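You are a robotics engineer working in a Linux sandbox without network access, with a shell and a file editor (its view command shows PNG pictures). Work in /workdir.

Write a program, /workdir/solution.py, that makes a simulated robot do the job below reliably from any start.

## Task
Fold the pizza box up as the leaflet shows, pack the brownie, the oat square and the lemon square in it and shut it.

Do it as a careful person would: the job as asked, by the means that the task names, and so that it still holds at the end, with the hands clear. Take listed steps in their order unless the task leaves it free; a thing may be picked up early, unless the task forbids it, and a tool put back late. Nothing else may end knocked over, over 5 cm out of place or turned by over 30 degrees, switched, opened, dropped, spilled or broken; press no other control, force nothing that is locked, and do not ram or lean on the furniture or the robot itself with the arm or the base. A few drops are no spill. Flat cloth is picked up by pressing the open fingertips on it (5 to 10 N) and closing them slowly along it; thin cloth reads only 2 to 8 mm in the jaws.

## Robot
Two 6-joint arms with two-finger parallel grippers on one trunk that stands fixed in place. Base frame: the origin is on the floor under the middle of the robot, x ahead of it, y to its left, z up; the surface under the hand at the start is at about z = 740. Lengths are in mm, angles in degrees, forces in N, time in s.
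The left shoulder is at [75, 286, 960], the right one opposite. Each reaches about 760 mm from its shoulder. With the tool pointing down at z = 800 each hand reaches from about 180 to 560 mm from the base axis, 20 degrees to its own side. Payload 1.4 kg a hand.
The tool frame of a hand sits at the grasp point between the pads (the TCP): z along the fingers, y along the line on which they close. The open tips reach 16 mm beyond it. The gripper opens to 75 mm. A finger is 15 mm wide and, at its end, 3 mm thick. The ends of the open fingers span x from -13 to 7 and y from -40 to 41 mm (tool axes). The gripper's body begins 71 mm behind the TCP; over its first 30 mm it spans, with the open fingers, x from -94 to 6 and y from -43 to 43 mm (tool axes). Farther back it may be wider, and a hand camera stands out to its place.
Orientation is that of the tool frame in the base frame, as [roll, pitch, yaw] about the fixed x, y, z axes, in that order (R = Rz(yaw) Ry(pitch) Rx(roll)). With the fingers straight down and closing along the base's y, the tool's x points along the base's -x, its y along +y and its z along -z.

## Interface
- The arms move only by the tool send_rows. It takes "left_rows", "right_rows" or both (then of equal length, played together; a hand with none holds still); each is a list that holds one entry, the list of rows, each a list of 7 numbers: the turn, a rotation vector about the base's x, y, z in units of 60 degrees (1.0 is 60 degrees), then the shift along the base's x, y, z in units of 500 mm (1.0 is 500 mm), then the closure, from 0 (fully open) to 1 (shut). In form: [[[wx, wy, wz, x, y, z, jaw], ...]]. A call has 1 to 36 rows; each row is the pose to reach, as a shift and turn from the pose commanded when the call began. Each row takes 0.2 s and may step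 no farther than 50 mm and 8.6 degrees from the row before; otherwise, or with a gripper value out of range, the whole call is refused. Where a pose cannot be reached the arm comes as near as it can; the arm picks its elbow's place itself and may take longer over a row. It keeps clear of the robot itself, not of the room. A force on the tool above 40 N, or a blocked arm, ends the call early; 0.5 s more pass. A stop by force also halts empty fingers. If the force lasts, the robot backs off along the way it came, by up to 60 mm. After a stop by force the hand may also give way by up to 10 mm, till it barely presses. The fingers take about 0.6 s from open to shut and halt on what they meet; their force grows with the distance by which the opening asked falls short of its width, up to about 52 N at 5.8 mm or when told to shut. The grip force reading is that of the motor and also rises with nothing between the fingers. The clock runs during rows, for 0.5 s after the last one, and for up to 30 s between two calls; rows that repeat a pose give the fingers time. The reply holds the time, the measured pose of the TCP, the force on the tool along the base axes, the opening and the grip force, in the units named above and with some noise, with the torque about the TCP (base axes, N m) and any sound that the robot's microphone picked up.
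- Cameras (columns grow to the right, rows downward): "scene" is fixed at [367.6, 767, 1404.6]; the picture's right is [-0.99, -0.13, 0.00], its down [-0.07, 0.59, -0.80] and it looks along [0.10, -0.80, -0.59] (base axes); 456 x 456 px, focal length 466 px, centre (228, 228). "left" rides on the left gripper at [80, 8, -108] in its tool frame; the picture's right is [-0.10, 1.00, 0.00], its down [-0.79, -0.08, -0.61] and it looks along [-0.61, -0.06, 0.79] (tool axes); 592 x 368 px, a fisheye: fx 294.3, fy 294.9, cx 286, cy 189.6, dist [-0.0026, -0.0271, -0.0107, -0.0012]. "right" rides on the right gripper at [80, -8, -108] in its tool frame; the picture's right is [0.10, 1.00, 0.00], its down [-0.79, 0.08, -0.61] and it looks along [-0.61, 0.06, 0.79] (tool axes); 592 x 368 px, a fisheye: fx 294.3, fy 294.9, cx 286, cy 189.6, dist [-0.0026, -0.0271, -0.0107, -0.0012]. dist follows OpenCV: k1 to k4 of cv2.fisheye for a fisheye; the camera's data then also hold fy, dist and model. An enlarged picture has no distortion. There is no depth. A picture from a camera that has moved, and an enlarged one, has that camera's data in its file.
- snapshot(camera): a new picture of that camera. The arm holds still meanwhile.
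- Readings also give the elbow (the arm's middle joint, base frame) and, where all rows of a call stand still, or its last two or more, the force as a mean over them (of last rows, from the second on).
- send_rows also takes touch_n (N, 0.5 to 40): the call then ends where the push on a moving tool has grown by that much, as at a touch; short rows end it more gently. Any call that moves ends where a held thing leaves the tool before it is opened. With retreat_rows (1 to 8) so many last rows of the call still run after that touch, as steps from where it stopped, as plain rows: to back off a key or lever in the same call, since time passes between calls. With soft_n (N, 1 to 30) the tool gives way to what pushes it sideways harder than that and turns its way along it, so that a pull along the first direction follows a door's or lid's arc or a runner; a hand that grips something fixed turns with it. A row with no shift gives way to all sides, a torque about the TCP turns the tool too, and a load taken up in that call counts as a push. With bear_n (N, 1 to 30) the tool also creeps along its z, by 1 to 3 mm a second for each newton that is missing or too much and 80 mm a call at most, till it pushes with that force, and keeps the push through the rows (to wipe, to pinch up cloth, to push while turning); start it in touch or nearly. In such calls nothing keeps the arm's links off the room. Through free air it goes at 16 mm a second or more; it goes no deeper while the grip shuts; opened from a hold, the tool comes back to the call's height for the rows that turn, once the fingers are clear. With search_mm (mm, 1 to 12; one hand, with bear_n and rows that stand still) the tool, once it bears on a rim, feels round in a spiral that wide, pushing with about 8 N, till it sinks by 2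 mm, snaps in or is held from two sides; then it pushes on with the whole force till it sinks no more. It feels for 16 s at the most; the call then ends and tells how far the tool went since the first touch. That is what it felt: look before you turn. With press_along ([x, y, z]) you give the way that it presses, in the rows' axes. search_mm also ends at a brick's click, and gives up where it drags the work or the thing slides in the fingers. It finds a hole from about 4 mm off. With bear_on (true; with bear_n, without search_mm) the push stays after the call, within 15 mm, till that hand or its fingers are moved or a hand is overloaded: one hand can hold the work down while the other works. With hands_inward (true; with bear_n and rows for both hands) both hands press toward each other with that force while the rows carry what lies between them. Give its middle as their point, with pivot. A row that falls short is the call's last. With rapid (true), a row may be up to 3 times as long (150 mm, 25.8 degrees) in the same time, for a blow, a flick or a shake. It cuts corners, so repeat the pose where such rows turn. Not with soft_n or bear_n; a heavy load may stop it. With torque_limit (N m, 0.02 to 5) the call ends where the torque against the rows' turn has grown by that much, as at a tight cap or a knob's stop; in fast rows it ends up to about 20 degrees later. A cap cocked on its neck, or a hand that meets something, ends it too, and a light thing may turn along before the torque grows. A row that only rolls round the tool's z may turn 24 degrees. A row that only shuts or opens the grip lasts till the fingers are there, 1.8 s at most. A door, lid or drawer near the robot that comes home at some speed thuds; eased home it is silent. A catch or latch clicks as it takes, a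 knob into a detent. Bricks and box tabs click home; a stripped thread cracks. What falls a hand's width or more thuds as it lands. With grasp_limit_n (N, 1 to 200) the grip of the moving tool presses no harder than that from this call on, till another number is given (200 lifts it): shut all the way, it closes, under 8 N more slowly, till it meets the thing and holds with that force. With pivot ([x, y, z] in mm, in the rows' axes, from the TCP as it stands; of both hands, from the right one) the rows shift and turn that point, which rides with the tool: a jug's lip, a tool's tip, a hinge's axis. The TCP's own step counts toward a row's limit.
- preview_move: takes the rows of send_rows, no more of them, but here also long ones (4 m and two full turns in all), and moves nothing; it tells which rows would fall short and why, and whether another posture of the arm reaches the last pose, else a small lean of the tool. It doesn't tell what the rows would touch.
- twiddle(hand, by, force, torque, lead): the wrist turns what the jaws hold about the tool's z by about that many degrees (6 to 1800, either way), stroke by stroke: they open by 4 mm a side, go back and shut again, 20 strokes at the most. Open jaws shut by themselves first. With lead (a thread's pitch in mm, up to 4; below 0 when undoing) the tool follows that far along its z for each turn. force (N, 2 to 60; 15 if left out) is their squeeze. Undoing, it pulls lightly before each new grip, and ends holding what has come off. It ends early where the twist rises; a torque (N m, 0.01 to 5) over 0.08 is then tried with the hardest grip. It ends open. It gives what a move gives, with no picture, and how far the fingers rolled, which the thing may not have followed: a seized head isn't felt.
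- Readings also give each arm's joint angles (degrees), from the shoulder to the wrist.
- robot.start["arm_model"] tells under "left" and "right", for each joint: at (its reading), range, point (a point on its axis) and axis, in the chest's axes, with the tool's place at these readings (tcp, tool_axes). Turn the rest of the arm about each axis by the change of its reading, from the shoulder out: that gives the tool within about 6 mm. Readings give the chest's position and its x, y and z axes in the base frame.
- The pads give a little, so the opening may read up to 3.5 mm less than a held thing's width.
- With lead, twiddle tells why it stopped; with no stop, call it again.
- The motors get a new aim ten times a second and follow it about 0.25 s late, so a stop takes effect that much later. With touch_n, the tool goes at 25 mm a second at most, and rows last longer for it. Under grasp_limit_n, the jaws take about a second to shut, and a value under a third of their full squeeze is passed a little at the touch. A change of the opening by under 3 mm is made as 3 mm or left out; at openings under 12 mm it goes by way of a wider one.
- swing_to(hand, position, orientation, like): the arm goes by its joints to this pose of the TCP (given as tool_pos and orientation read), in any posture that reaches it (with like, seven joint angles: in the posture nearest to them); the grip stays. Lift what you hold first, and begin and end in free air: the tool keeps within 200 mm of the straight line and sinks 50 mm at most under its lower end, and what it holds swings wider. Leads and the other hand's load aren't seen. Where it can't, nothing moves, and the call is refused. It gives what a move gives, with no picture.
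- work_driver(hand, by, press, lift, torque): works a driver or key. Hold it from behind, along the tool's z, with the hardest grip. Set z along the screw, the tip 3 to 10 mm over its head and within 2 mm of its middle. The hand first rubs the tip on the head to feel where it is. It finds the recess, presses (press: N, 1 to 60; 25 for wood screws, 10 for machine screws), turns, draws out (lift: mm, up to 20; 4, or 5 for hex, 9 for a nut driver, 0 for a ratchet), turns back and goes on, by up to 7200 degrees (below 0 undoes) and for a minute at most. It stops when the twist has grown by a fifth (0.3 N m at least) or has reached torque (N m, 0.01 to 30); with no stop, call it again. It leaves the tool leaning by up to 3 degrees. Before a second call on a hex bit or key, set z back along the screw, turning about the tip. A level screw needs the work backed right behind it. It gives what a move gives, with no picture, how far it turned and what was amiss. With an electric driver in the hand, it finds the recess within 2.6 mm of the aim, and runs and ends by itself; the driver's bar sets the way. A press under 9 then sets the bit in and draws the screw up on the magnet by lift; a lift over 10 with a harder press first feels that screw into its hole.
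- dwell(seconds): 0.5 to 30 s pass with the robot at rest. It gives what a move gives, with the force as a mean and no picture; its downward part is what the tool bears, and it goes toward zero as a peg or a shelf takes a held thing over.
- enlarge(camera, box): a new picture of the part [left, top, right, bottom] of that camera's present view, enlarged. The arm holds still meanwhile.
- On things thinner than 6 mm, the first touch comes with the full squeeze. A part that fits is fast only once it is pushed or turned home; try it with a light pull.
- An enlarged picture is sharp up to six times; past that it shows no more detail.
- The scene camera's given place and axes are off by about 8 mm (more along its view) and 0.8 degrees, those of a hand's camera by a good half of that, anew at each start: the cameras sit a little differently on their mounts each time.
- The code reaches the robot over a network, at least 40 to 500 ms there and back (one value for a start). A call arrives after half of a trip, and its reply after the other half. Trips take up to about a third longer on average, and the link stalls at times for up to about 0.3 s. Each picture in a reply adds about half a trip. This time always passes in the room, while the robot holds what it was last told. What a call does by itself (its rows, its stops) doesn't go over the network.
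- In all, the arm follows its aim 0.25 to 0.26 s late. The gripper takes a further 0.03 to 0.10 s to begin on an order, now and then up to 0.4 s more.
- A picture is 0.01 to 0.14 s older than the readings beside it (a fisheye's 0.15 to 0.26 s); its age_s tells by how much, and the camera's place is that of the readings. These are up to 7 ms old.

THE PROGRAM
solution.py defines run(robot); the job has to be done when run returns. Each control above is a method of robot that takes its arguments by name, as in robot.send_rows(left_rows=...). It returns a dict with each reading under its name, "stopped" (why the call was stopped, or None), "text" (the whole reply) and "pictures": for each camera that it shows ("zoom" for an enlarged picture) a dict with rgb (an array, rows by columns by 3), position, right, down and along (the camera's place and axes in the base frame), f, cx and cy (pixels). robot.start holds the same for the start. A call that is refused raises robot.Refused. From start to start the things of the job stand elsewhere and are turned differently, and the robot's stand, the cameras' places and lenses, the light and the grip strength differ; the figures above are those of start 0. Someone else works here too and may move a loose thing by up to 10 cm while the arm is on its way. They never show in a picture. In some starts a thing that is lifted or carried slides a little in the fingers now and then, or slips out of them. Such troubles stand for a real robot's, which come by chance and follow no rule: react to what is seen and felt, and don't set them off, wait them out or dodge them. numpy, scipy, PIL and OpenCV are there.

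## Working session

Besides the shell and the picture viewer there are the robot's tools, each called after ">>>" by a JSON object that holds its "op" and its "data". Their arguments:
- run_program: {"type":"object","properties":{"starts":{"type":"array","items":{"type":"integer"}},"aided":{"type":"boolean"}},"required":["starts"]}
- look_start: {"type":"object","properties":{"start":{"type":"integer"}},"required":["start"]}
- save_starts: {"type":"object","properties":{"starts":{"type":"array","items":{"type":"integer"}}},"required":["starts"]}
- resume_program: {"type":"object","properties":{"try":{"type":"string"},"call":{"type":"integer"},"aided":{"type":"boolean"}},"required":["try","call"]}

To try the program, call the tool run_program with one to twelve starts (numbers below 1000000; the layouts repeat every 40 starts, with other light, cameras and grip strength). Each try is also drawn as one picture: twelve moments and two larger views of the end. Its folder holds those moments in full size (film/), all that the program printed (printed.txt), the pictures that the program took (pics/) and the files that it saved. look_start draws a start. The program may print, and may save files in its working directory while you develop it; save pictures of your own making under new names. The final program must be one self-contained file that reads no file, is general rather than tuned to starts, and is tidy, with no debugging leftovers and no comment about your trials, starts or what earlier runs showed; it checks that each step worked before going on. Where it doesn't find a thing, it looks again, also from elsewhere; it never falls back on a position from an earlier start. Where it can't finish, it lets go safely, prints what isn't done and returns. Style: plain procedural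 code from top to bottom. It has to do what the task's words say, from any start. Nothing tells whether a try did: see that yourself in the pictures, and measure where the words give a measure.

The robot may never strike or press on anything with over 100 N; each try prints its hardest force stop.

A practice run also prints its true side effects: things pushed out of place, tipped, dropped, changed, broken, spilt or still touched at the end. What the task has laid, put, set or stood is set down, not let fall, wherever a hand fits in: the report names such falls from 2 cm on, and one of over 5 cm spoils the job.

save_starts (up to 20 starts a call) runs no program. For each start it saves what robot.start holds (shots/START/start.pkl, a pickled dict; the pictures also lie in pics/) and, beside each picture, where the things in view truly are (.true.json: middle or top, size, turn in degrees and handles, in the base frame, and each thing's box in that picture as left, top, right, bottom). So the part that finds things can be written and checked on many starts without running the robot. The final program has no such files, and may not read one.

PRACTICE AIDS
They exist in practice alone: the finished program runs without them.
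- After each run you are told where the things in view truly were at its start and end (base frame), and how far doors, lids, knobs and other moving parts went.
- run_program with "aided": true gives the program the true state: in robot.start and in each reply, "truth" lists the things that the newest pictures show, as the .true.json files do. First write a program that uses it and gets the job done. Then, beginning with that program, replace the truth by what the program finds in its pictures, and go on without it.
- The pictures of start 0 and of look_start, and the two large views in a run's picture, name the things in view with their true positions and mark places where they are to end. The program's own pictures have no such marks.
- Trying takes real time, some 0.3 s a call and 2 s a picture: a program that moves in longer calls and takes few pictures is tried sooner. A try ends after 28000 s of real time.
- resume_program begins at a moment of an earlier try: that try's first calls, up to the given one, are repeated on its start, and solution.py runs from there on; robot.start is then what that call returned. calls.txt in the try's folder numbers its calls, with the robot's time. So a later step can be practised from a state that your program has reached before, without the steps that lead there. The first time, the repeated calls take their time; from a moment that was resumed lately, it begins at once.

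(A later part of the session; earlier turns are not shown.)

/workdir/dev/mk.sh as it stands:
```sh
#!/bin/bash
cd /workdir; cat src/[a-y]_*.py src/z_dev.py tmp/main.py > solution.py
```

```bash
cd /workdir && (timeout 280 python3 dev/dry.py 5-7 0 3 6 13 17 18 19 22 24 26 28 29| cut -c1-500 > tmp/d1.txt &  timeout 280 python3 dev/dry.py 5-7 1 2 4 5 7 8 9 10 11 12 14 30 | cut -c1-500 > tmp/d2.txt; wait); cat tmp/d1.txt tmp/d2.txt
```

```text
[0] 409,74,-52 e280 |5 drag>395,89,-90 raise:r25/n11 |6 |7 drag>430,104,-90  t270 cpu9
[3] 342,179,-86 e180 |5 drag>365,180,-90 |6 |7 drag>365,135,-90  t276 cpu9
[6] 326,218,-101 e166 |5 drag>365,150,-90 |6 |7  t255 cpu8
[13] 309,126,-96 e166 |5 drag>365,126,-90 |6 |7 drag>365,81,-90 wings:b20/n19  t282 cpu12
[17] 313,240,-108 e166 |5 drag>365,150,-90 |6 |7  t247 cpu7
[18] 446,228,-88 e280 |5 drag>395,180,-102 raise:r27/n35 |6 |7 drag>430,165,-102 wings:b17/n19  t277 cpu13
[19] 318,107,-108 e166 |5 drag>365,107,-90 |6 |7 drag>365,77,-90 wings:b20/n7  t261 cpu10
[22] 295,7,-78 e166 |5 drag>365,45,-102 raise:r27/n21 |6 |7 drag>365,15,-102 wings:b20/n51  t274 cpu19
[24] 378,63,-122 e166 |5 drag>365,93,-90 raise:r16/n9 |6 |7 drag>365,33,-90 wings:b20/n30  t266 cpu14
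[26] 379,68,-85 e280 |5 drag>395,83,-90 raise:r20/n13 |6 |7 drag>430,98,-90 wings:b16/n6  t263 cpu9
[28] 328,209,-110 e166 |5 |6 |7 drag>365,150,-90  t263 cpu8
[29] 326,95,-100 e280 |5 drag>395,95,-90 raise:r25/n8 |6 |7 drag>430,110,-90  t265 cpu9
[1] 383,165,-89 e230 |5 drag>365,150,-90 |6 |7 drag>380,150,-90  t266 cpu9
[2] 385,136,-58 e230 |5 drag>365,136,-90 |6 |7 drag>380,136,-90  t267 cpu9
[4] 369,217,-87 e230 |5 drag>365,150,-90 |6 |7 drag>380,150,-90  t263 cpu9
[5] 356,114,-95 e230 |5 |6 |7 drag>380,114,-90  t248 cpu7
[7] 330,112,-57 e180 |5 drag>365,112,-90 |6 |7  t245 cpu7
[8] 405,111,-84 e230 |5 drag>365,111,-90 |6 |7 drag>380,111,-90  t260 cpu9
[9] 440,198,-76 e180 |5 drag>365,150,-90 |6 |7  t260 cpu7
[10] 360,176,-114 e180 |5 |6 |7 drag>365,135,-90  t258 cpu9
[11] 385,216,-100 e180 |5 |6 |7 drag>365,150,-90  t262 cpu7
[12] 458,67,-74 e180 |5 drag>365,97,-90 raise:r21/n9 |6 |7 drag>365,37,-90 wings:b20/n28  t264 cpu13
[14] 330,206,-62 e180 |5 drag>365,150,-90 |6 |7  t247 cpu7
[30] 335,48,-83 e166 |5 drag>365,105,-90 raise:r25/n19 |6 |7 drag>365,45,-90 wings:b13/n26  t263 cpu13
```

```bash
cd /workdir && bash dev/mk.sh && python3 -c "import ast;ast.parse(open('solution.py').read())" && cp -r src tmp/src_ctx18b
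```

```text
(no output)
```

>>> {"op": "run_program", "data": {"starts": [126,104,108,138,106,109,139,123,132,129,134,116], "aided": true}}

```text
start 126: the program ran to its end; ended at 1547 s after 538 calls; force stops 3, the hardest at 40 N; side effects: none; picture: runs/075_start126/film.png
truly, at the start (base frame, mm): pizza box middle [326.0, 218.0, 741.0], turned -101.0 degrees; brownie middle [481.0, -153.0, 761.0], turned 46.0 degrees; pizza box inside top [328.0, 217.0, 743.0], turned -101.0 degrees; oat square middle [420.0, -86.0, 761.0], turned 36.0 degrees; lemon square middle [359.0, -20.0, 761.0], turned 45.0 degrees; blue tray middle [314.0, -438.0, 755.0], turned -90.0 degrees; pizza box right side middle [307.0, 119.0, 741.0], turned to -0.0 degrees (shut 90.0, open 0.0); pizza box front wall middle [223.0, 237.0, 741.0], turned to -0.0 degrees (shut 90.0, open 0.0); pizza box right front ear middle [202.0, 140.0, 741.0], turned to -0.0 degrees (shut 90.0, open 0.0); pizza box wall top middle [196.0, 242.0, 741.0], turned to -0.0 degrees (shut 90.0, open 0.0); pizza box inner wall middle [170.0, 247.0, 741.0], turned to 0.0 degrees (shut 90.0, open 0.0); pizza box left side middle [345.0, 316.0, 741.0], turned to -0.0 degrees (shut 90.0, open 0.0); pizza box back wall middle [429.0, 198.0, 741.0], turned to -0.0 degrees (shut 90.0, open 0.0); pizza box right back ear middle [410.0, 100.0, 741.0], turned to 0.0 degrees (shut 90.0, open 0.0); pizza box left front ear middle [239.0, 336.0, 741.0], turned to -0.0 degrees (shut 90.0, open 0.0); soap dispenser middle [444.0, -615.0, 789.0], turned -90.0 degrees
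truly, at the end (base frame, mm): pizza box middle [388.0, 150.0, 741.0], turned -99.0 degrees; pizza box inside top [390.0, 150.0, 743.0], turned -99.0 degrees; carbon cartridge middle [289.0, 445.0, 790.0], turned -90.0 degrees; mineral cartridge middle [374.0, 445.0, 790.0], turned -90.0 degrees; blue tray middle [314.0, -438.0, 755.0], turned -90.0 degrees; sediment cartridge middle [459.0, 445.0, 790.0], turned -90.0 degrees; gooseneck spout middle [550.0, 445.0, 841.0], turned -90.0 degrees; filter base middle [410.0, 685.0, 774.0], turned -90.0 degrees; pizza box left side middle [400.0, 226.0, 765.0], turned to 89.5 degrees (shut 90.0, open 0.0); pizza box left lid wing middle [401.0, 222.0, 766.0], turned to 87.7 degrees (shut 90.0, open 0.0); pizza box wall top middle [310.0, 162.0, 789.0], turned to 86.8 degrees (shut 90.0, open 0.0); pizza box front wall middle [307.0, 162.0, 765.0], turned to 89.4 degrees (shut 90.0, open 0.0); pizza box inner wall middle [314.0, 161.0, 766.0], turned to 92.3 degrees (shut 90.0, open 0.0); serving board middle [420.0, -86.0, 746.0], turned 42.0 degrees; pizza box lid flap middle [322.0, 160.0, 762.0], turned to 103.3 degrees (shut 90.0, open 0.0); sponge rack middle [214.0, -650.0, 769.0], turned -87.0 degrees
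truly, parts that move: pizza box right side turns from 90 (shut) to 0 (open) degrees: -0 at the start, -0 to 150.4 on the way, 89.5 at the end; pizza box front wall turns from 90 (shut) to 0 (open) degrees: -0 at the start, -4.1 to 90.6 on the way, 89.4 at the end; pizza box right front ear turns from 90 (shut) to 0 (open) degrees: -0 at the start, -34.5 to 164.7 on the way, 89.6 at the end; pizza box wall top turns from 90 (shut) to 0 (open) degrees: -0 at the start, -0.1 to 92.5 on the way, 86.8 at the end; pizza box inner wall turns from 90 (shut) to 0 (open) degrees: 0 at the start, 0 to 110.7 on the way, 92.3 at the end; pizza box left side turns from 90 (shut) to 0 (open) degrees: -0 at the start, -0 to 150.5 on the way, 89.5 at the end; pizza box back wall turns from 90 (shut) to 0 (open) degrees: -0 at the start, -1.6 to 90.5 on the way, 90.5 at the end; pizza box right back ear turns from 90 (shut) to 0 (open) degrees: 0 at the start, -35.1 to 165.9 on the way, 89.6 at the end

start 104: the program ran to its end; ended at 1384 s after 524 calls; force stops 0; side effects: none; picture: runs/075_start104/film.png
truly, at the start (base frame, mm): pizza box middle [378.0, 63.0, 741.0], turned -122.0 degrees; brownie middle [414.0, -251.0, 761.0], turned 76.0 degrees; pizza box inside top [380.0, 62.0, 743.0], turned -122.0 degrees; oat square middle [329.0, -223.0, 761.0], turned 66.0 degrees; lemon square middle [243.0, -195.0, 761.0], turned 75.0 degrees; pizza box right front ear middle [234.0, 36.0, 741.0], turned to -0.0 degrees (shut 90.0, open 0.0); pizza box right side middle [324.0, -21.0, 741.0], turned to -0.0 degrees (shut 90.0, open 0.0); pizza box front wall middle [289.0, 120.0, 741.0], turned to -0.0 degrees (shut 90.0, open 0.0); serving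 board middle [329.0, -223.0, 746.0], turned 72.0 degrees; pizza box wall top middle [266.0, 134.0, 741.0], turned to -0.0 degrees (shut 90.0, open 0.0); pizza box inner wall middle [244.0, 148.0, 741.0], turned to 0.0 degrees (shut 90.0, open 0.0); pizza box right back ear middle [413.0, -77.0, 741.0], turned to 0.0 degrees (shut 90.0, open 0.0); pizza box back wall middle [467.0, 7.0, 741.0], turned to -0.0 degrees (shut 90.0, open 0.0); pizza box left front ear middle [341.0, 205.0, 741.0], turned to -0.0 degrees (shut 90.0, open 0.0); pizza box left side middle [432.0, 148.0, 741.0], turned to -0.0 degrees (shut 90.0, open 0.0); carbon cartridge middle [289.0, 295.0, 790.0], turned -90.0 degrees
truly, at the end (base frame, mm): pizza box middle [240.0, 188.0, 741.0], turned -114.0 degrees; brownie middle [414.0, -251.0, 761.0], turned 76.0 degrees; pizza box inside top [241.0, 187.0, 743.0], turned -114.0 degrees; oat square middle [329.0, -223.0, 761.0], turned 66.0 degrees; lemon square middle [243.0, -195.0, 761.0], turned 75.0 degrees; pizza box lid flap middle [513.0, 64.0, 742.0], turned to 0.2 degrees (shut 90.0, open 0.0); pizza box right lid wing middle [395.0, 27.0, 756.0], turned to 55.5 degrees (shut 90.0, open 0.0); pizza box lid middle [427.0, 103.0, 741.0], turned to -0.0 degrees (shut 90.0, open 0.0); seal ring middle [249.0, 535.0, 762.0], turned -90.0 degrees; seal ring middle [249.0, 443.0, 762.0], turned -90.0 degrees; seal board middle [249.0, 535.0, 750.0], turned -90.0 degrees; pizza box left lid wing middle [463.0, 177.0, 757.0], turned to 57.3 degrees (shut 90.0, open 0.0); seal ring middle [249.0, 627.0, 762.0], turned -90.0 degrees; filter base middle [410.0, 535.0, 774.0], turned -90.0 degrees; serving board middle [329.0, -223.0, 746.0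], turned 72.0 degrees; carbon cartridge middle [289.0, 295.0, 790.0], turned -90.0 degrees
truly, parts that move: pizza box right front ear turns from 90 (shut) to 0 (open) degrees: -0 at the start, -22.9 to 167.5 on the way, 89.6 at the end; pizza box right side turns from 90 (shut) to 0 (open) degrees: -0 at the start, -0 to 146.5 on the way, 90.1 at the end; pizza box front wall turns from 90 (shut) to 0 (open) degrees: -0 at the start, -6.6 to 90.8 on the way, 89.5 at the end; pizza box wall top turns from 90 (shut) to 0 (open) degrees: -0 at the start, -0 to 81.2 on the way, 79.3 at the end; pizza box inner wall turns from 90 (shut) to 0 (open) degrees: 0 at the start, 0 to 110.3 on the way, 99.6 at the end; pizza box right back ear turns from 90 (shut) to 0 (open) degrees: 0 at the start, -23.2 to 164.8 on the way, 85 at the end; pizza box back wall turns from 90 (shut) to 0 (open) degrees: -0 at the start, -1.6 to 2.5 on the way, 0 at the end; pizza box left front ear turns from 90 (shut) to 0 (open) degrees: -0 at the start, -18.3 to 164.2 on the way, 89.6 at the end

start 108: the program ran to its end; ended at 1646 s after 561 calls; force stops 2, the hardest at 40 N; side effects: none; picture: runs/075_start108/film.png
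truly, at the start (base frame, mm): pizza box middle [328.0, 209.0, 741.0], turned -110.0 degrees; brownie middle [530.0, -147.0, 761.0], turned 74.0 degrees; pizza box inside top [329.0, 208.0, 743.0], turned -110.0 degrees; oat square middle [445.0, -116.0, 761.0], turned 64.0 degrees; lemon square middle [360.0, -86.0, 761.0], turned 73.0 degrees; pizza box left side middle [362.0, 303.0, 741.0], turned to -0.0 degrees (shut 90.0, open 0.0); pizza box front wall middle [229.0, 245.0, 741.0], turned to -0.0 degrees (shut 90.0, open 0.0); pizza box right side middle [294.0, 115.0, 741.0], turned to -0.0 degrees (shut 90.0, open 0.0); pizza box back wall middle [427.0, 173.0, 741.0], turned to -0.0 degrees (shut 90.0, open 0.0); pizza box wall top middle [203.0, 254.0, 741.0], turned to -0.0 degrees (shut 90.0, open 0.0); serving board middle [445.0, -116.0, 746.0], turned 70.0 degrees; pizza box left front ear middle [260.0, 339.0, 741.0], turned to -0.0 degrees (shut 90.0, open 0.0); pizza box left back ear middle [460.0, 268.0, 741.0], turned to 0.0 degrees (shut 90.0, open 0.0); pizza box inner wall middle [178.0, 263.0, 741.0], turned to 0.0 degrees (shut 90.0, open 0.0); pizza box right front ear middle [193.0, 151.0, 741.0], turned to -0.0 degrees (shut 90.0, open 0.0); pizza box right back ear middle [392.0, 80.0, 741.0], turned to 0.0 degrees (shut 90.0, open 0.0)
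truly, at the end (base frame, mm): pizza box middle [375.0, 154.0, 741.0], turned -85.0 degrees; pizza box inside top [377.0, 154.0, 743.0], turned -85.0 degrees; carbon cartridge middle [289.0, 445.0, 790.0], turned -90.0 degrees; mineral cartridge middle [374.0, 445.0, 790.0], turned -90.0 degrees; seal ring middle [249.0, 593.0, 762.0], turned -90.0 degrees; blue tray middle [314.0, -438.0, 755.0], turned -90.0 degrees; sediment cartridge middle [459.0, 445.0, 790.0], turned -90.0 degrees; seal ring middle [249.0, 685.0, 762.0], turned -90.0 degrees; seal board middle [249.0, 685.0, 750.0], turned -90.0 degrees; pizza box left side middle [368.0, 230.0, 765.0], turned to 89.4 degrees (shut 90.0, open 0.0); pizza box left lid wing middle [371.0, 227.0, 767.0], turned to 87.7 degrees (shut 90.0, open 0.0); gooseneck spout middle [551.0, 445.0, 841.0], turned -90.0 degrees; filter base middle [410.0, 685.0, 774.0], turned -90.0 degrees; pizza box wall top middle [297.0, 147.0, 789.0], turned to 79.4 degrees (shut 90.0, open 0.0); serving board middle [445.0, -116.0, 746.0], turned 70.0 degrees; seal ring middle [249.0, 777.0, 762.0], turned -90.0 degrees
truly, parts that move: pizza box left side turns from 90 (shut) to 0 (open) degrees: -0 at the start, -0 to 147.7 on the way, 89.4 at the end; pizza box front wall turns from 90 (shut) to 0 (open) degrees: -0 at the start, -0 to 90.6 on the way, 89.5 at the end; pizza box right side turns from 90 (shut) to 0 (open) degrees: -0 at the start, -0 to 146.1 on the way, 89.5 at the end; pizza box back wall turns from 90 (shut) to 0 (open) degrees: -0 at the start, -1.6 to 90.5 on the way, 90.5 at the end; pizza box wall top turns from 90 (shut) to 0 (open) degrees: -0 at the start, -0.1 to 90 on the way, 79.4 at the end; pizza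 box left front ear turns from 90 (shut) to 0 (open) degrees: -0 at the start, -26.3 to 164.9 on the way, 89.6 at the end; pizza box left back ear turns from 90 (shut) to 0 (open) degrees: 0 at the start, -26.8 to 162.9 on the way, 90 at the end; pizza box inner wall turns from 90 (shut) to 0 (open) degrees: 0 at the start, 0 to 106.2 on the way, 99.6 at the end

start 138: the program ran to its end; ended at 2295 s after 766 calls; force stops 1, the hardest at 40 N; side effects: none; picture: runs/075_start138/film.png
truly, at the start (base frame, mm): pizza box middle [446.0, 228.0, 741.0], turned -88.0 degrees; brownie middle [457.0, -174.0, 761.0], turned -20.0 degrees; pizza box inside top [448.0, 228.0, 743.0], turned -88.0 degrees; oat square middle [494.0, -92.0, 761.0], turned -30.0 degrees; lemon square middle [531.0, -10.0, 761.0], turned -21.0 degrees; pizza box front wall middle [341.0, 224.0, 741.0], turned to -0.0 degrees (shut 90.0, open 0.0); pizza box wall top middle [314.0, 223.0, 741.0], turned to -0.0 degrees (shut 90.0, open 0.0); pizza box inner wall middle [288.0, 222.0, 741.0], turned to -0.0 degrees (shut 90.0, open 0.0); pizza box right front ear middle [343.0, 124.0, 741.0], turned to -0.0 degrees (shut 90.0, open 0.0); pizza box left front ear middle [335.0, 324.0, 741.0], turned to -0.0 degrees (shut 90.0, open 0.0); pizza box right side middle [450.0, 128.0, 741.0], turned to -0.0 degrees (shut 90.0, open 0.0); pizza box left side middle [442.0, 328.0, 741.0], turned to -0.0 degrees (shut 90.0, open 0.0); serving board middle [494.0, -92.0, 746.0], turned -24.0 degrees; pizza box back wall middle [552.0, 232.0, 741.0], turned to -0.0 degrees (shut 90.0, open 0.0); carbon cartridge middle [439.0, 445.0, 790.0], turned -90.0 degrees;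 pizza box right back ear middle [555.0, 132.0, 741.0], turned to 0.0 degrees (shut 90.0, open 0.0)
truly, at the end (base frame, mm): pizza box middle [426.0, 156.0, 741.0], turned -89.0 degrees; brownie middle [463.0, 208.0, 752.0], turned 1.0 degrees; pizza box inside top [428.0, 156.0, 743.0], turned -89.0 degrees; oat square middle [391.0, 157.0, 752.0], turned -90.0 degrees; lemon square middle [531.0, -10.0, 761.0], turned -21.0 degrees; pizza box lid flap middle [625.0, 158.0, 889.0], turned to 103.9 degrees (shut 90.0, open 0.0); pizza box left lid wing middle [586.0, 239.0, 832.0], turned to 59.6 degrees (shut 90.0, open 0.0); pizza box lid middle [597.0, 158.0, 820.0], turned to 32.2 degrees (shut 90.0, open 0.0); pizza box right lid wing middle [587.0, 77.0, 832.0], turned to 60.4 degrees (shut 90.0, open 0.0); pizza box left back ear middle [504.0, 207.0, 765.0], turned to 89.4 degrees (shut 90.0, open 0.0); pizza box left side middle [425.0, 233.0, 765.0], turned to 90.4 degrees (shut 90.0, open 0.0); pizza box right back ear middle [507.0, 107.0, 765.0], turned to 85.9 degrees (shut 90.0, open 0.0); pizza box wall top middle [347.0, 156.0, 789.0], turned to 87.3 degrees (shut 90.0, open 0.0); pizza box back wall middle [530.0, 157.0, 750.0], turned to 21.2 degrees (shut 90.0, open 0.0); pizza box right side middle [427.0, 80.0, 765.0], turned to 90.6 degrees (shut 90.0, open 0.0); pizza box inner wall middle [351.0, 156.0, 766.0], turned to 91.9 degrees (shut 90.0, open 0.0)
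truly, parts that move: pizza box front wall turns from 90 (shut) to 0 (open) degrees: -0 at the start, -0.1 to 90.7 on the way, 89.4 at the end; pizza box wall top turns from 90 (shut) to 0 (open) degrees: -0 at the start, -0.1 to 92.1 on the way, 87.3 at the end; pizza box inner wall turns from 90 (shut) to 0 (open) degrees: -0 at the start, -0 to 111.1 on the way, 91.9 at the end; pizza box right front ear turns from 90 (shut) to 0 (open) degrees: -0 at the start, -16.2 to 163.9 on the way, 89.6 at the end; pizza box left front ear turns from 90 (shut) to 0 (open) degrees: -0 at the start, -28.6 to 165.4 on the way, 89.6 at the end; pizza box right side turns from 90 (shut) to 0 (open) degrees: -0 at the start, -0 to 143.6 on the way, 90.6 at the end; pizza box left side turns from 90 (shut) to 0 (open) degrees: -0 at the start, -0 to 148.8 on the way, 90.4 at the end; pizza box back wall turns from 90 (shut) to 0 (open) degrees: -0 at the start, -1.7 to 54.3 on the way, 21.2 at the end

start 106: the program ran to its end; ended at 1294 s after 493 calls; force stops 0; side effects: none; picture: runs/075_start106/film.png
truly, at the start (base frame, mm): pizza box middle [379.0, 68.0, 741.0], turned -85.0 degrees; brownie middle [440.0, -284.0, 761.0], turned -40.0 degrees; pizza box inside top [381.0, 68.0, 743.0], turned -85.0 degrees; oat square middle [502.0, -219.0, 761.0], turned -50.0 degrees; lemon square middle [565.0, -154.0, 761.0], turned -41.0 degrees; pizza box front wall middle [274.0, 58.0, 741.0], turned to -0.0 degrees (shut 90.0, open 0.0); pizza box left side middle [370.0, 168.0, 741.0], turned to 0.0 degrees (shut 90.0, open 0.0); pizza box left front ear middle [263.0, 158.0, 741.0], turned to -0.0 degrees (shut 90.0, open 0.0); pizza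 box wall top middle [248.0, 56.0, 741.0], turned to -0.0 degrees (shut 90.0, open 0.0); pizza box inner wall middle [221.0, 53.0, 741.0], turned to -0.0 degrees (shut 90.0, open 0.0); pizza box right side middle [389.0, -32.0, 741.0], turned to 0.0 degrees (shut 90.0, open 0.0); pizza box right front ear middle [282.0, -42.0, 741.0], turned to -0.0 degrees (shut 90.0, open 0.0); pizza box back wall middle [484.0, 78.0, 741.0], turned to -0.0 degrees (shut 90.0, open 0.0); pizza box left back ear middle [474.0, 178.0, 741.0], turned to 0.0 degrees (shut 90.0, open 0.0); blue tray middle [464.0, -538.0, 755.0], turned -90.0 degrees; sponge rack middle [364.0, -750.0, 769.0], turned -87.0 degrees
truly, at the end (base frame, mm): pizza box middle [407.0, 123.0, 741.0], turned -92.0 degrees; pizza box inside top [409.0, 123.0, 743.0], turned -92.0 degrees; seal ring middle [399.0, 493.0, 762.0], turned -90.0 degrees; carbon cartridge middle [439.0, 345.0, 790.0], turned -90.0 degrees; seal ring middle [399.0, 585.0, 762.0], turned -90.0 degrees; seal board middle [399.0, 585.0, 750.0], turned -90.0 degrees; mineral cartridge middle [524.0, 345.0, 790.0], turned -90.0 degrees; pizza box left front ear middle [330.0, 172.0, 765.0], turned to 89.6 degrees (shut 90.0, open 0.0); pizza box left side middle [409.0, 199.0, 765.0], turned to 89.5 degrees (shut 90.0, open 0.0); pizza box left lid wing middle [412.0, 195.0, 766.0], turned to 87.7 degrees (shut 90.0, open 0.0); serving board middle [503.0, -219.0, 746.0], turned -44.0 degrees; pizza box wall top middle [329.0, 125.0, 789.0], turned to 78.9 degrees (shut 90.0, open 0.0); blue tray middle [464.0, -538.0, 755.0], turned -90.0 degrees; pizza box front wall middle [325.0, 125.0, 765.0], turned to 89.5 degrees (shut 90.0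, open 0.0); pizza box inner wall middle [332.0, 125.0, 767.0], turned to 100.1 degrees (shut 90.0, open 0.0); pizza box lid flap middle [341.0, 125.0, 762.0], turned to 103.2 degrees (shut 90.0, open 0.0)
truly, parts that move: pizza box front wall turns from 90 (shut) to 0 (open) degrees: -0 at the start, -0.1 to 90.7 on the way, 89.5 at the end; pizza box left side turns from 90 (shut) to 0 (open) degrees: 0 at the start, 0 to 148.8 on the way, 89.5 at the end; pizza box left front ear turns from 90 (shut) to 0 (open) degrees: -0 at the start, -28.4 to 164.7 on the way, 89.6 at the end; pizza box wall top turns from 90 (shut) to 0 (open) degrees: -0 at the start, -0.2 to 92.7 on the way, 78.9 at the end; pizza box inner wall turns from 90 (shut) to 0 (open) degrees: -0 at the start, -0.1 to 109.9 on the way, 100.1 at the end; pizza box right side turns from 90 (shut) to 0 (open) degrees: 0 at the start, 0 to 146.1 on the way, 89.5 at the end; pizza box right front ear turns from 90 (shut) to 0 (open) degrees: -0 at the start, -21.8 to 163.9 on the way, 89.6 at the end; pizza box back wall turns from 90 (shut) to 0 (open) degrees: -0 at the start, -1.7 to 90.5 on the way, 90.5 at the end

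start 109: the program ran to its end; ended at 1440 s after 532 calls; force stops 2, the hardest at 40 N; side effects: none; picture: runs/075_start109/film.png
truly, at the start (base frame, mm): pizza box middle [326.0, 95.0, 741.0], turned -100.0 degrees; brownie middle [335.0, -342.0, 761.0], turned -10.0 degrees; pizza box inside top [327.0, 95.0, 743.0], turned -100.0 degrees; oat square middle [357.0, -255.0, 761.0], turned -20.0 degrees; lemon square middle [379.0, -168.0, 761.0], turned -11.0 degrees; serving board middle [357.0, -255.0, 746.0], turned -14.0 degrees; pizza box right side middle [308.0, -4.0, 741.0], turned to -0.0 degrees (shut 90.0, open 0.0); pizza box right front ear middle [202.0, 15.0, 741.0], turned to -0.0 degrees (shut 90.0, open 0.0); pizza box front wall middle [222.0, 113.0, 741.0], turned to -0.0 degrees (shut 90.0, open 0.0); pizza box wall top middle [196.0, 118.0, 741.0], turned to -0.0 degrees (shut 90.0, open 0.0); pizza box inner wall middle [169.0, 123.0, 741.0], turned to 0.0 degrees (shut 90.0, open 0.0); pizza box right back ear middle [411.0, -22.0, 741.0], turned to 0.0 degrees (shut 90.0, open 0.0); pizza box back wall middle [429.0, 77.0, 741.0], turned to -0.0 degrees (shut 90.0, open 0.0); pizza box left side middle [343.0, 194.0, 741.0], turned to -0.0 degrees (shut 90.0, open 0.0); pizza box left front ear middle [237.0, 212.0, 741.0], turned to -0.0 degrees (shut 90.0, open 0.0); carbon cartridge middle [289.0, 295.0, 790.0], turned -90.0 degrees
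truly, at the end (base frame, mm): pizza box middle [366.0, 70.0, 741.0], turned -102.0 degrees; brownie middle [385.0, 26.0, 752.0], turned -12.0 degrees; pizza box inside top [368.0, 69.0, 743.0], turned -102.0 degrees; oat square middle [399.0, 96.0, 752.0], turned -12.0 degrees; lemon square middle [336.0, 72.0, 752.0], turned -10.0 degrees; pizza box left side middle [382.0, 145.0, 765.0], turned to 88.8 degrees (shut 90.0, open 0.0); pizza box left back ear middle [454.0, 103.0, 765.0], turned to 89.0 degrees (shut 90.0, open 0.0); pizza box wall top middle [289.0, 86.0, 789.0], turned to 82.3 degrees (shut 90.0, open 0.0); pizza box inner wall middle [293.0, 86.0, 766.0], turned to 96.7 degrees (shut 90.0, open 0.0); pizza box back wall middle [465.0, 49.0, 754.0], turned to 33.3 degrees (shut 90.0, open 0.0); pizza box left lid wing middle [560.0, 113.0, 822.0], turned to 53.0 degrees (shut 90.0, open 0.0); pizza box right back ear middle [434.0, 3.0, 765.0], turned to 84.4 degrees (shut 90.0, open 0.0); pizza box front wall middle [286.0, 87.0, 765.0], turned to 89.4 degrees (shut 90.0, open 0.0); pizza box right side middle [350.0, -5.0, 765.0], turned to 88.8 degrees (shut 90.0, open 0.0); pizza box lid middle [547.0, 31.0, 809.0], turned to -0.7 degrees (shut 90.0, open 0.0); pizza box right front ear middle [279.0, 40.0, 766.0], turned to 89.6 degrees (shut 90.0, open 0.0)
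truly, parts that move: pizza box right side turns from 90 (shut) to 0 (open) degrees: -0 at the start, -0 to 150.3 on the way, 88.8 at the end; pizza box right front ear turns from 90 (shut) to 0 (open) degrees: -0 at the start, -33.9 to 164.5 on the way, 89.6 at the end; pizza box front wall turns from 90 (shut) to 0 (open) degrees: -0 at the start, -3.3 to 90.7 on the way, 89.4 at the end; pizza box wall top turns from 90 (shut) to 0 (open) degrees: -0 at the start, -0.1 to 86.1 on the way, 82.3 at the end; pizza box inner wall turns from 90 (shut) to 0 (open) degrees: 0 at the start, -0.1 to 111 on the way, 96.7 at the end; pizza box right back ear turns from 90 (shut) to 0 (open) degrees: 0 at the start, -34.5 to 162.9 on the way, 84.4 at the end; pizza box back wall turns from 90 (shut) to 0 (open) degrees: -0 at the start, -1.7 to 35.3 on the way, 33.3 at the end; pizza box left side turns from 90 (shut) to 0 (open) degrees: -0 at the start, -0 to 150.4 on the way, 88.8 at the end

start 139: the program ran to its end; ended at 1686 s after 600 calls; force stops 1, the hardest at 40 N; side effects: none; picture: runs/075_start139/film.png
truly, at the start (base frame, mm): pizza box middle [318.0, 107.0, 741.0], turned -108.0 degrees; brownie middle [317.0, -175.0, 761.0], turned -81.0 degrees; pizza box inside top [319.0, 106.0, 743.0], turned -108.0 degrees; oat square middle [407.0, -168.0, 761.0], turned -91.0 degrees; lemon square middle [497.0, -161.0, 761.0], turned -82.0 degrees; serving board middle [407.0, -168.0, 746.0], turned -85.0 degrees; pizza box front wall middle [218.0, 139.0, 741.0], turned to -0.0 degrees (shut 90.0, open 0.0); pizza box right side middle [287.0, 11.0, 741.0], turned to -0.0 degrees (shut 90.0, open 0.0); pizza box right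 front ear middle [185.0, 45.0, 741.0], turned to -0.0 degrees (shut 90.0, open 0.0); pizza box wall top middle [192.0, 148.0, 741.0], turned to -0.0 degrees (shut 90.0, open 0.0); pizza box inner wall middle [167.0, 156.0, 741.0], turned to 0.0 degrees (shut 90.0, open 0.0); pizza box right back ear middle [386.0, -21.0, 741.0], turned to 0.0 degrees (shut 90.0, open 0.0); pizza box left side middle [349.0, 202.0, 741.0], turned to -0.0 degrees (shut 90.0, open 0.0); pizza box left front ear middle [247.0, 235.0, 741.0], turned to -0.0 degrees (shut 90.0, open 0.0); pizza box back wall middle [418.0, 74.0, 741.0], turned to -0.0 degrees (shut 90.0, open 0.0); pizza box right lid wing middle [488.0, -44.0, 741.0], turned to 0.0 degrees (shut 90.0, open 0.0)
truly, at the end (base frame, mm): pizza box middle [369.0, 90.0, 741.0], turned -86.0 degrees; pizza box inside top [371.0, 91.0, 743.0], turned -86.0 degrees; carbon cartridge middle [289.0, 345.0, 790.0], turned -90.0 degrees; mineral cartridge middle [374.0, 345.0, 790.0], turned -90.0 degrees; sediment cartridge middle [459.0, 345.0, 790.0], turned -90.0 degrees; seal board middle [249.0, 585.0, 750.0], turned -90.0 degrees; blue tray middle [314.0, -538.0, 755.0], turned -90.0 degrees; filter base middle [410.0, 585.0, 774.0], turned -90.0 degrees; serving board middle [410.0, -166.0, 746.0], turned -86.0 degrees; pizza box left side middle [363.0, 167.0, 765.0], turned to 89.5 degrees (shut 90.0, open 0.0); pizza box left lid wing middle [366.0, 163.0, 766.0], turned to 87.7 degrees (shut 90.0, open 0.0); gooseneck spout middle [550.0, 345.0, 841.0], turned -90.0 degrees; pizza box wall top middle [291.0, 85.0, 789.0], turned to 79.3 degrees (shut 90.0, open 0.0); pizza box inner wall middle [295.0, 85.0, 767.0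], turned to 99.7 degrees (shut 90.0, open 0.0); pizza box front wall middle [288.0, 84.0, 765.0], turned to 89.5 degrees (shut 90.0, open 0.0); pizza box lid middle [374.0, 91.0, 785.0], turned to 92.4 degrees (shut 90.0, open 0.0)
truly, parts that move: pizza box front wall turns from 90 (shut) to 0 (open) degrees: -0 at the start, -4.6 to 90.7 on the way, 89.5 at the end; pizza box right side turns from 90 (shut) to 0 (open) degrees: -0 at the start, -0 to 151.5 on the way, 89.6 at the end; pizza box right front ear turns from 90 (shut) to 0 (open) degrees: -0 at the start, -38.3 to 166.1 on the way, 89.6 at the end; pizza box wall top turns from 90 (shut) to 0 (open) degrees: -0 at the start, -0.1 to 93.4 on the way, 79.3 at the end; pizza box inner wall turns from 90 (shut) to 0 (open) degrees: 0 at the start, 0 to 111.2 on the way, 99.7 at the end; pizza box right back ear turns from 90 (shut) to 0 (open) degrees: 0 at the start, -38.9 to 163.8 on the way, 89.6 at the end; pizza box left side turns from 90 (shut) to 0 (open) degrees: -0 at the start, -0 to 148.1 on the way, 89.5 at the end; pizza box left front ear turns from 90 (shut) to 0 (open) degrees: -0 at the start, -27.1 to 164.7 on the way, 89.6 at the end

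start 123: the program ran to its end; ended at 1262 s after 489 calls; force stops 1, the hardest at 40 N; side effects: none; picture: runs/075_start123/film.png
truly, at the start (base frame, mm): pizza box middle [342.0, 179.0, 741.0], turned -86.0 degrees; brownie middle [588.0, -155.0, 761.0], turned 32.0 degrees; pizza box inside top [344.0, 179.0, 743.0], turned -86.0 degrees; oat square middle [547.0, -75.0, 761.0], turned 22.0 degrees; lemon square middle [505.0, 5.0, 761.0], turned 31.0 degrees; blue tray middle [364.0, -388.0, 755.0], turned -90.0 degrees; pizza box back wall middle [447.0, 186.0, 741.0], turned to -0.0 degrees (shut 90.0, open 0.0); pizza box right side middle [349.0, 79.0, 741.0], turned to -0.0 degrees (shut 90.0, open 0.0); pizza box left side middle [335.0, 279.0, 741.0], turned to -0.0 degrees (shut 90.0, open 0.0); pizza box front wall middle [237.0, 172.0, 741.0], turned to -0.0 degrees (shut 90.0, open 0.0); pizza box right back ear middle [453.0, 86.0, 741.0], turned to 0.0 degrees (shut 90.0, open 0.0); pizza box left back ear middle [439.0, 286.0, 741.0], turned to 0.0 degrees (shut 90.0, open 0.0); sponge rack middle [264.0, -600.0, 769.0], turned -87.0 degrees; pizza box wall top middle [210.0, 170.0, 741.0], turned to -0.0 degrees (shut 90.0, open 0.0); pizza box right front ear middle [242.0, 72.0, 741.0], turned to -0.0 degrees (shut 90.0, open 0.0); pizza box left front ear middle [228.0, 271.0, 741.0], turned to -0.0 degrees (shut 90.0, open 0.0)
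truly, at the end (base frame, mm): pizza box middle [368.0, 155.0, 741.0], turned -90.0 degrees; pizza box inside top [369.0, 155.0, 743.0], turned -90.0 degrees; carbon cartridge middle [339.0, 495.0, 790.0], turned -90.0 degrees; mineral cartridge middle [424.0, 495.0, 790.0], turned -90.0 degrees; blue tray middle [364.0, -388.0, 755.0], turned -90.0 degrees; sediment cartridge middle [509.0, 495.0, 790.0], turned -90.0 degrees; pizza box left side middle [367.0, 232.0, 765.0], turned to 89.5 degrees (shut 90.0, open 0.0); pizza box left lid wing middle [370.0, 228.0, 766.0], turned to 87.7 degrees (shut 90.0, open 0.0); pizza box left front ear middle [289.0, 203.0, 765.0], turned to 89.6 degrees (shut 90.0, open 0.0); sponge rack middle [264.0, -600.0, 769.0], turned -87.0 degrees; pizza box wall top middle [289.0, 155.0, 789.0], turned to 82.1 degrees (shut 90.0, open 0.0); pizza box front wall middle [286.0, 155.0, 765.0], turned to 89.4 degrees (shut 90.0, open 0.0); pizza box inner wall middle [293.0, 155.0, 766.0], turned to 96.9 degrees (shut 90.0, open 0.0); pizza box lid flap middle [301.0, 155.0, 762.0], turned to 103.2 degrees (shut 90.0, open 0.0); pizza box lid middle [372.0, 156.0, 785.0], turned to 92.4 degrees (shut 90.0, open 0.0); gooseneck spout middle [600.0, 495.0, 841.0], turned -90.0 degrees
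truly, parts that move: pizza box back wall turns from 90 (shut) to 0 (open) degrees: -0 at the start, -1.8 to 90.5 on the way, 90.5 at the end; pizza box right side turns from 90 (shut) to 0 (open) degrees: -0 at the start, -0 to 148.2 on the way, 89.5 at the end; pizza box left side turns from 90 (shut) to 0 (open) degrees: -0 at the start, -0 to 151.1 on the way, 89.5 at the end; pizza box front wall turns from 90 (shut) to 0 (open) degrees: -0 at the start, -0.1 to 90.6 on the way, 89.4 at the end; pizza box right back ear turns from 90 (shut) to 0 (open) degrees: 0 at the start, -27.8 to 160.7 on the way, 90 at the end; pizza box left back ear turns from 90 (shut) to 0 (open) degrees: 0 at the start, -36.8 to 163.2 on the way, 90 at the end; pizza box wall top turns from 90 (shut) to 0 (open) degrees: -0 at the start, -0.1 to 91.8 on the way, 82.1 at the end; pizza box right front ear turns from 90 (shut) to 0 (open) degrees: -0 at the start, -27.5 to 164.9 on the way, 89.6 at the end

start 132: the program ran to its end; ended at 1737 s after 645 calls; force stops 3, the hardest at 40 N; side effects: none; picture: runs/075_start132/film.png
truly, at the start (base frame, mm): pizza box middle [458.0, 67.0, 741.0], turned -74.0 degrees; brownie middle [513.0, -157.0, 761.0], turned 171.0 degrees; pizza box inside top [459.0, 67.0, 743.0], turned -74.0 degrees; oat square middle [493.0, -245.0, 761.0], turned 161.0 degrees; lemon square middle [473.0, -332.0, 761.0], turned 170.0 degrees; pizza box inner wall middle [305.0, 24.0, 741.0], turned to 0.0 degrees (shut 90.0, open 0.0); pizza box wall top middle [331.0, 31.0, 741.0], turned to -0.0 degrees (shut 90.0, open 0.0); pizza box front wall middle [356.0, 38.0, 741.0], turned to -0.0 degrees (shut 90.0, open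 0.0); pizza box left front ear middle [327.0, 134.0, 741.0], turned to -0.0 degrees (shut 90.0, open 0.0); pizza box right front ear middle [382.0, -59.0, 741.0], turned to -0.0 degrees (shut 90.0, open 0.0); pizza box left side middle [430.0, 163.0, 741.0], turned to -0.0 degrees (shut 90.0, open 0.0); carbon cartridge middle [339.0, 295.0, 790.0], turned -90.0 degrees; serving board middle [493.0, -245.0, 746.0], turned 167.0 degrees; pizza box right side middle [485.0, -29.0, 741.0], turned to -0.0 degrees (shut 90.0, open 0.0); mineral cartridge middle [424.0, 295.0, 790.0], turned -90.0 degrees; pizza box back wall middle [559.0, 96.0, 741.0], turned to -0.0 degrees (shut 90.0, open 0.0)
truly, at the end (base frame, mm): pizza box inside top [350.0, 63.0, 743.0], turned -91.0 degrees; carbon cartridge middle [339.0, 295.0, 790.0], turned -90.0 degrees; seal ring middle [299.0, 443.0, 762.0], turned -90.0 degrees; mineral cartridge middle [424.0, 295.0, 790.0], turned -90.0 degrees; seal board middle [299.0, 535.0, 750.0], turned -90.0 degrees; sediment cartridge middle [509.0, 295.0, 790.0], turned -90.0 degrees; pizza box left side middle [349.0, 140.0, 765.0], turned to 89.8 degrees (shut 90.0, open 0.0); pizza box left lid wing middle [352.0, 136.0, 766.0], turned to 87.7 degrees (shut 90.0, open 0.0); filter base middle [460.0, 535.0, 774.0], turned -90.0 degrees; serving board middle [494.0, -247.0, 746.0], turned 167.0 degrees; pizza box wall top middle [270.0, 64.0, 789.0], turned to 79.5 degrees (shut 90.0, open 0.0); blue tray middle [364.0, -588.0, 755.0], turned -90.0 degrees; pizza box inner wall middle [274.0, 64.0, 767.0], turned to 99.5 degrees (shut 90.0, open 0.0); pizza box front wall middle [267.0, 64.0, 765.0], turned to 89.5 degrees (shut 90.0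, open 0.0); pizza box lid middle [353.0, 63.0, 785.0], turned to 92.4 degrees (shut 90.0, open 0.0); gooseneck spout middle [601.0, 295.0, 841.0], turned -90.0 degrees
truly, parts that move: pizza box inner wall turns from 90 (shut) to 0 (open) degrees: 0 at the start, 0 to 111.2 on the way, 99.5 at the end; pizza box wall top turns from 90 (shut) to 0 (open) degrees: -0 at the start, -0.1 to 93.3 on the way, 79.5 at the end; pizza box front wall turns from 90 (shut) to 0 (open) degrees: -0 at the start, -0.2 to 92 on the way, 89.5 at the end; pizza box left front ear turns from 90 (shut) to 0 (open) degrees: -0 at the start, -11.2 to 163.4 on the way, 89.6 at the end; pizza box right front ear turns from 90 (shut) to 0 (open) degrees: -0 at the start, -16.1 to 164.6 on the way, 89.6 at the end; pizza box left side turns from 90 (shut) to 0 (open) degrees: -0 at the start, -0 to 141.4 on the way, 89.8 at the end; pizza box right side turns from 90 (shut) to 0 (open) degrees: -0 at the start, -0 to 143.4 on the way, 89.7 at the end; pizza box back wall turns from 90 (shut) to 0 (open) degrees: -0 at the start, -1.6 to 90.5 on the way, 90.5 at the end

start 129: the program ran to its end; ended at 1402 s after 569 calls; force stops 1, the hardest at 40 N; side effects: none; picture: runs/075_start129/film.png
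truly, at the start (base frame, mm): pizza box middle [440.0, 198.0, 741.0], turned -76.0 degrees; brownie middle [303.0, -113.0, 761.0], turned -55.0 degrees; pizza box inside top [442.0, 198.0, 743.0], turned -76.0 degrees; oat square middle [380.0, -67.0, 761.0], turned -65.0 degrees; lemon square middle [457.0, -21.0, 761.0], turned -56.0 degrees; pizza box front wall middle [338.0, 172.0, 741.0], turned to -0.0 degrees (shut 90.0, open 0.0); pizza box wall top middle [312.0, 165.0, 741.0], turned to -0.0 degrees (shut 90.0, open 0.0); serving board middle [380.0, -67.0, 746.0], turned -59.0 degrees; pizza box inner wall middle [286.0, 159.0, 741.0], turned to 0.0 degrees (shut 90.0, open 0.0); pizza box left front ear middle [311.0, 268.0, 741.0], turned to -0.0 degrees (shut 90.0, open 0.0); pizza box left side middle [415.0, 295.0, 741.0], turned to -0.0 degrees (shut 90.0, open 0.0); pizza box right front ear middle [360.0, 75.0, 741.0], turned to -0.0 degrees (shut 90.0, open 0.0); pizza box right side middle [464.0, 101.0, 741.0], turned to -0.0 degrees (shut 90.0, open 0.0); pizza box back wall middle [542.0, 223.0, 741.0], turned to -0.0 degrees (shut 90.0, open 0.0); carbon cartridge middle [339.0, 445.0, 790.0], turned -90.0 degrees; pizza box left back ear middle [517.0, 320.0, 741.0], turned to 0.0 degrees (shut 90.0, open 0.0)
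truly, at the end (base frame, mm): pizza box middle [354.0, 155.0, 741.0], turned -100.0 degrees; pizza box inside top [355.0, 155.0, 743.0], turned -100.0 degrees; carbon cartridge middle [339.0, 445.0, 790.0], turned -90.0 degrees; mineral cartridge middle [424.0, 445.0, 790.0], turned -90.0 degrees; seal ring middle [299.0, 593.0, 762.0], turned -90.0 degrees; blue tray middle [364.0, -438.0, 755.0], turned -90.0 degrees; seal ring middle [299.0, 685.0, 762.0], turned -90.0 degrees; sediment cartridge middle [509.0, 445.0, 790.0], turned -90.0 degrees; seal board middle [299.0, 685.0, 750.0], turned -90.0 degrees; pizza box left side middle [367.0, 230.0, 765.0], turned to 89.9 degrees (shut 90.0, open 0.0); pizza box left lid wing middle [369.0, 226.0, 767.0], turned to 87.8 degrees (shut 90.0, open 0.0); pizza box wall top middle [276.0, 169.0, 789.0], turned to 80.9 degrees (shut 90.0, open 0.0); pizza box front wall middle [273.0, 170.0, 765.0], turned to 89.5 degrees (shut 90.0, open 0.0); pizza box inner wall middle [280.0, 168.0, 766.0], turned to 98.1 degrees (shut 90.0, open 0.0); pizza box lid flap middle [287.0, 167.0, 763.0], turned to 97.9 degrees (shut 90.0, open 0.0); serving board middle [380.0, -67.0, 746.0], turned -59.0 degrees
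truly, parts that move: pizza box front wall turns from 90 (shut) to 0 (open) degrees: -0 at the start, -0.1 to 90.9 on the way, 89.5 at the end; pizza box wall top turns from 90 (shut) to 0 (open) degrees: -0 at the start, -0.1 to 82.2 on the way, 80.9 at the end; pizza box inner wall turns from 90 (shut) to 0 (open) degrees: 0 at the start, 0 to 106 on the way, 98.1 at the end; pizza box left front ear turns from 90 (shut) to 0 (open) degrees: -0 at the start, -15 to 164.4 on the way, 89.6 at the end; pizza box left side turns from 90 (shut) to 0 (open) degrees: -0 at the start, -0 to 143 on the way, 89.9 at the end; pizza box right front ear turns from 90 (shut) to 0 (open) degrees: -0 at the start, -16.8 to 165.6 on the way, 89.6 at the end; pizza box right side turns from 90 (shut) to 0 (open) degrees: -0 at the start, -0 to 143.9 on the way, 89.4 at the end; pizza box back wall turns from 90 (shut) to 0 (open) degrees: -0 at the start, -1.6 to 90.5 on the way, 90.5 at the end

start 134: the program ran to its end; ended at 1442 s after 528 calls; force stops 1, the hardest at 40 N; side effects: none; picture: runs/075_start134/film.png
truly, at the start (base frame, mm): pizza box middle [330.0, 206.0, 741.0], turned -62.0 degrees; brownie middle [436.0, -30.0, 761.0], turned -113.0 degrees; pizza box inside top [332.0, 207.0, 743.0], turned -62.0 degrees; oat square middle [516.0, -71.0, 761.0], turned -123.0 degrees; lemon square middle [596.0, -112.0, 761.0], turned -114.0 degrees; blue tray middle [364.0, -438.0, 755.0], turned -90.0 degrees; pizza box left side middle [283.0, 294.0, 741.0], turned to 0.0 degrees (shut 90.0, open 0.0); pizza box back wall middle [423.0, 256.0, 741.0], turned to 0.0 degrees (shut 90.0, open 0.0); pizza box front wall middle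 [238.0, 155.0, 741.0], turned to -0.0 degrees (shut 90.0, open 0.0); pizza box right side middle [378.0, 118.0, 741.0], turned to 0.0 degrees (shut 90.0, open 0.0); pizza box left back ear middle [375.0, 343.0, 741.0], turned to 0.0 degrees (shut 90.0, open 0.0); pizza box wall top middle [214.0, 143.0, 741.0], turned to -0.0 degrees (shut 90.0, open 0.0); pizza box left front ear middle [188.0, 242.0, 741.0], turned to -0.0 degrees (shut 90.0, open 0.0); pizza box right back ear middle [470.0, 168.0, 741.0], turned to 0.0 degrees (shut 90.0, open 0.0); pizza box right front ear middle [284.0, 67.0, 741.0], turned to -0.0 degrees (shut 90.0, open 0.0); pizza box inner wall middle [191.0, 130.0, 741.0], turned to -0.0 degrees (shut 90.0, open 0.0)
truly, at the end (base frame, mm): pizza box inside top [370.0, 142.0, 743.0], turned -93.0 degrees; carbon cartridge middle [339.0, 445.0, 790.0], turned -90.0 degrees; mineral cartridge middle [424.0, 445.0, 790.0], turned -90.0 degrees; blue tray middle [364.0, -438.0, 755.0], turned -90.0 degrees; sediment cartridge middle [508.0, 455.0, 790.0], turned -86.0 degrees; pizza box left side middle [373.0, 218.0, 765.0], turned to 89.5 degrees (shut 90.0, open 0.0); pizza box left lid wing middle [375.0, 214.0, 766.0], turned to 87.7 degrees (shut 90.0, open 0.0); pizza box wall top middle [290.0, 146.0, 789.0], turned to 79.2 degrees (shut 90.0, open 0.0); pizza box front wall middle [287.0, 146.0, 765.0], turned to 89.5 degrees (shut 90.0, open 0.0); pizza box inner wall middle [294.0, 146.0, 767.0], turned to 99.8 degrees (shut 90.0, open 0.0); pizza box lid flap middle [303.0, 145.0, 762.0], turned to 103.2 degrees (shut 90.0, open 0.0); filter base middle [460.0, 685.0, 774.0], turned -90.0 degrees; pizza box lid middle [373.0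, 142.0, 785.0], turned to 92.4 degrees (shut 90.0, open 0.0); gooseneck spout middle [604.0, 450.0, 841.0], turned -93.0 degrees; sponge rack middle [264.0, -650.0, 769.0], turned -87.0 degrees; soap dispenser middle [494.0, -615.0, 789.0], turned -90.0 degrees
truly, parts that move: pizza box left side turns from 90 (shut) to 0 (open) degrees: 0 at the start, 0 to 144.1 on the way, 89.5 at the end; pizza box back wall turns from 90 (shut) to 0 (open) degrees: 0 at the start, -1.7 to 90.5 on the way, 90.5 at the end; pizza box front wall turns from 90 (shut) to 0 (open) degrees: -0 at the start, -2.9 to 90.8 on the way, 89.5 at the end; pizza box right side turns from 90 (shut) to 0 (open) degrees: 0 at the start, 0 to 140.1 on the way, 89.5 at the end; pizza box left back ear turns from 90 (shut) to 0 (open) degrees: 0 at the start, -18.6 to 162.4 on the way, 90 at the end; pizza box wall top turns from 90 (shut) to 0 (open) degrees: -0 at the start, -0.2 to 91.9 on the way, 79.2 at the end; pizza box left front ear turns from 90 (shut) to 0 (open) degrees: -0 at the start, -18.2 to 164.6 on the way, 89.6 at the end; pizza box right back ear turns from 90 (shut) to 0 (open) degrees: 0 at the start, -9.7 to 162 on the way, 89.6 at the end

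start 116: the program ran to its end; ended at 1296 s after 499 calls; force stops 0; side effects: none; picture: runs/075_start116/film.png
truly, at the start (base frame, mm): pizza box middle [371.0, 230.0, 741.0], turned -98.0 degrees; brownie middle [592.0, -175.0, 761.0], turned 42.0 degrees; pizza box inside top [373.0, 230.0, 743.0], turned -98.0 degrees; oat square middle [536.0, -104.0, 761.0], turned 32.0 degrees; lemon square middle [481.0, -33.0, 761.0], turned 41.0 degrees; pizza box front wall middle [267.0, 245.0, 741.0], turned to -0.0 degrees (shut 90.0, open 0.0); pizza box wall top middle [240.0, 249.0, 741.0], turned to -0.0 degrees (shut 90.0, open 0.0); pizza box right side middle [357.0, 131.0, 741.0], turned to -0.0 degrees (shut 90.0, open 0.0); pizza box right front ear middle [251.0, 146.0, 741.0], turned to -0.0 degrees (shut 90.0, open 0.0); pizza box inner wall middle [214.0, 252.0, 741.0], turned to 0.0 degrees (shut 90.0, open 0.0); pizza box left side middle [385.0, 329.0, 741.0], turned to -0.0 degrees (shut 90.0, open 0.0); pizza box left front ear middle [279.0, 344.0, 741.0], turned to -0.0 degrees (shut 90.0, open 0.0); blue tray middle [364.0, -438.0, 755.0], turned -90.0 degrees; pizza box back wall middle [475.0, 215.0, 741.0], turned to -0.0 degrees (shut 90.0, open 0.0); carbon cartridge middle [339.0, 445.0, 790.0], turned -90.0 degrees; pizza box right back ear middle [461.0, 117.0, 741.0], turned to 0.0 degrees (shut 90.0, open 0.0)
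truly, at the end (base frame, mm): pizza box middle [361.0, 152.0, 741.0], turned -87.0 degrees; pizza box inside top [363.0, 152.0, 743.0], turned -87.0 degrees; carbon cartridge middle [339.0, 445.0, 790.0], turned -90.0 degrees; mineral cartridge middle [424.0, 445.0, 790.0], turned -90.0 degrees; seal ring middle [299.0, 593.0, 762.0], turned -90.0 degrees; blue tray middle [364.0, -438.0, 755.0], turned -90.0 degrees; seal ring middle [299.0, 685.0, 762.0], turned -90.0 degrees; sediment cartridge middle [509.0, 445.0, 790.0], turned -90.0 degrees; seal board middle [299.0, 685.0, 750.0], turned -90.0 degrees; pizza box left side middle [358.0, 228.0, 765.0], turned to 89.6 degrees (shut 90.0, open 0.0); pizza box left lid wing middle [360.0, 224.0, 766.0], turned to 87.7 degrees (shut 90.0, open 0.0); pizza box wall top middle [283.0, 148.0, 789.0], turned to 88.2 degrees (shut 90.0, open 0.0); filter base middle [460.0, 685.0, 774.0], turned -90.0 degrees; pizza box front wall middle [279.0, 148.0, 765.0], turned to 89.4 degrees (shut 90.0, open 0.0); pizza box inner wall middle [287.0, 148.0, 766.0], turned to 91.0 degrees (shut 90.0, open 0.0); pizza box lid middle [366.0, 152.0, 785.0], turned to 92.4 degrees (shut 90.0, open 0.0)
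truly, parts that move: pizza box front wall turns from 90 (shut) to 0 (open) degrees: -0 at the start, -9.4 to 90.6 on the way, 89.4 at the end; pizza box wall top turns from 90 (shut) to 0 (open) degrees: -0 at the start, -0.1 to 91.5 on the way, 88.2 at the end; pizza box right side turns from 90 (shut) to 0 (open) degrees: -0 at the start, -0 to 152.7 on the way, 89.6 at the end; pizza box right front ear turns from 90 (shut) to 0 (open) degrees: -0 at the start, -41.8 to 167.1 on the way, 89.6 at the end; pizza box inner wall turns from 90 (shut) to 0 (open) degrees: 0 at the start, 0 to 109.8 on the way, 91 at the end; pizza box left side turns from 90 (shut) to 0 (open) degrees: -0 at the start, -0 to 152.6 on the way, 89.6 at the end; pizza box left front ear turns from 90 (shut) to 0 (open) degrees: -0 at the start, -42 to 166.7 on the way, 89.6 at the end; pizza box back wall turns from 90 (shut) to 0 (open) degrees: -0 at the start, -1.6 to 90.5 on the way, 90.5 at the end
```

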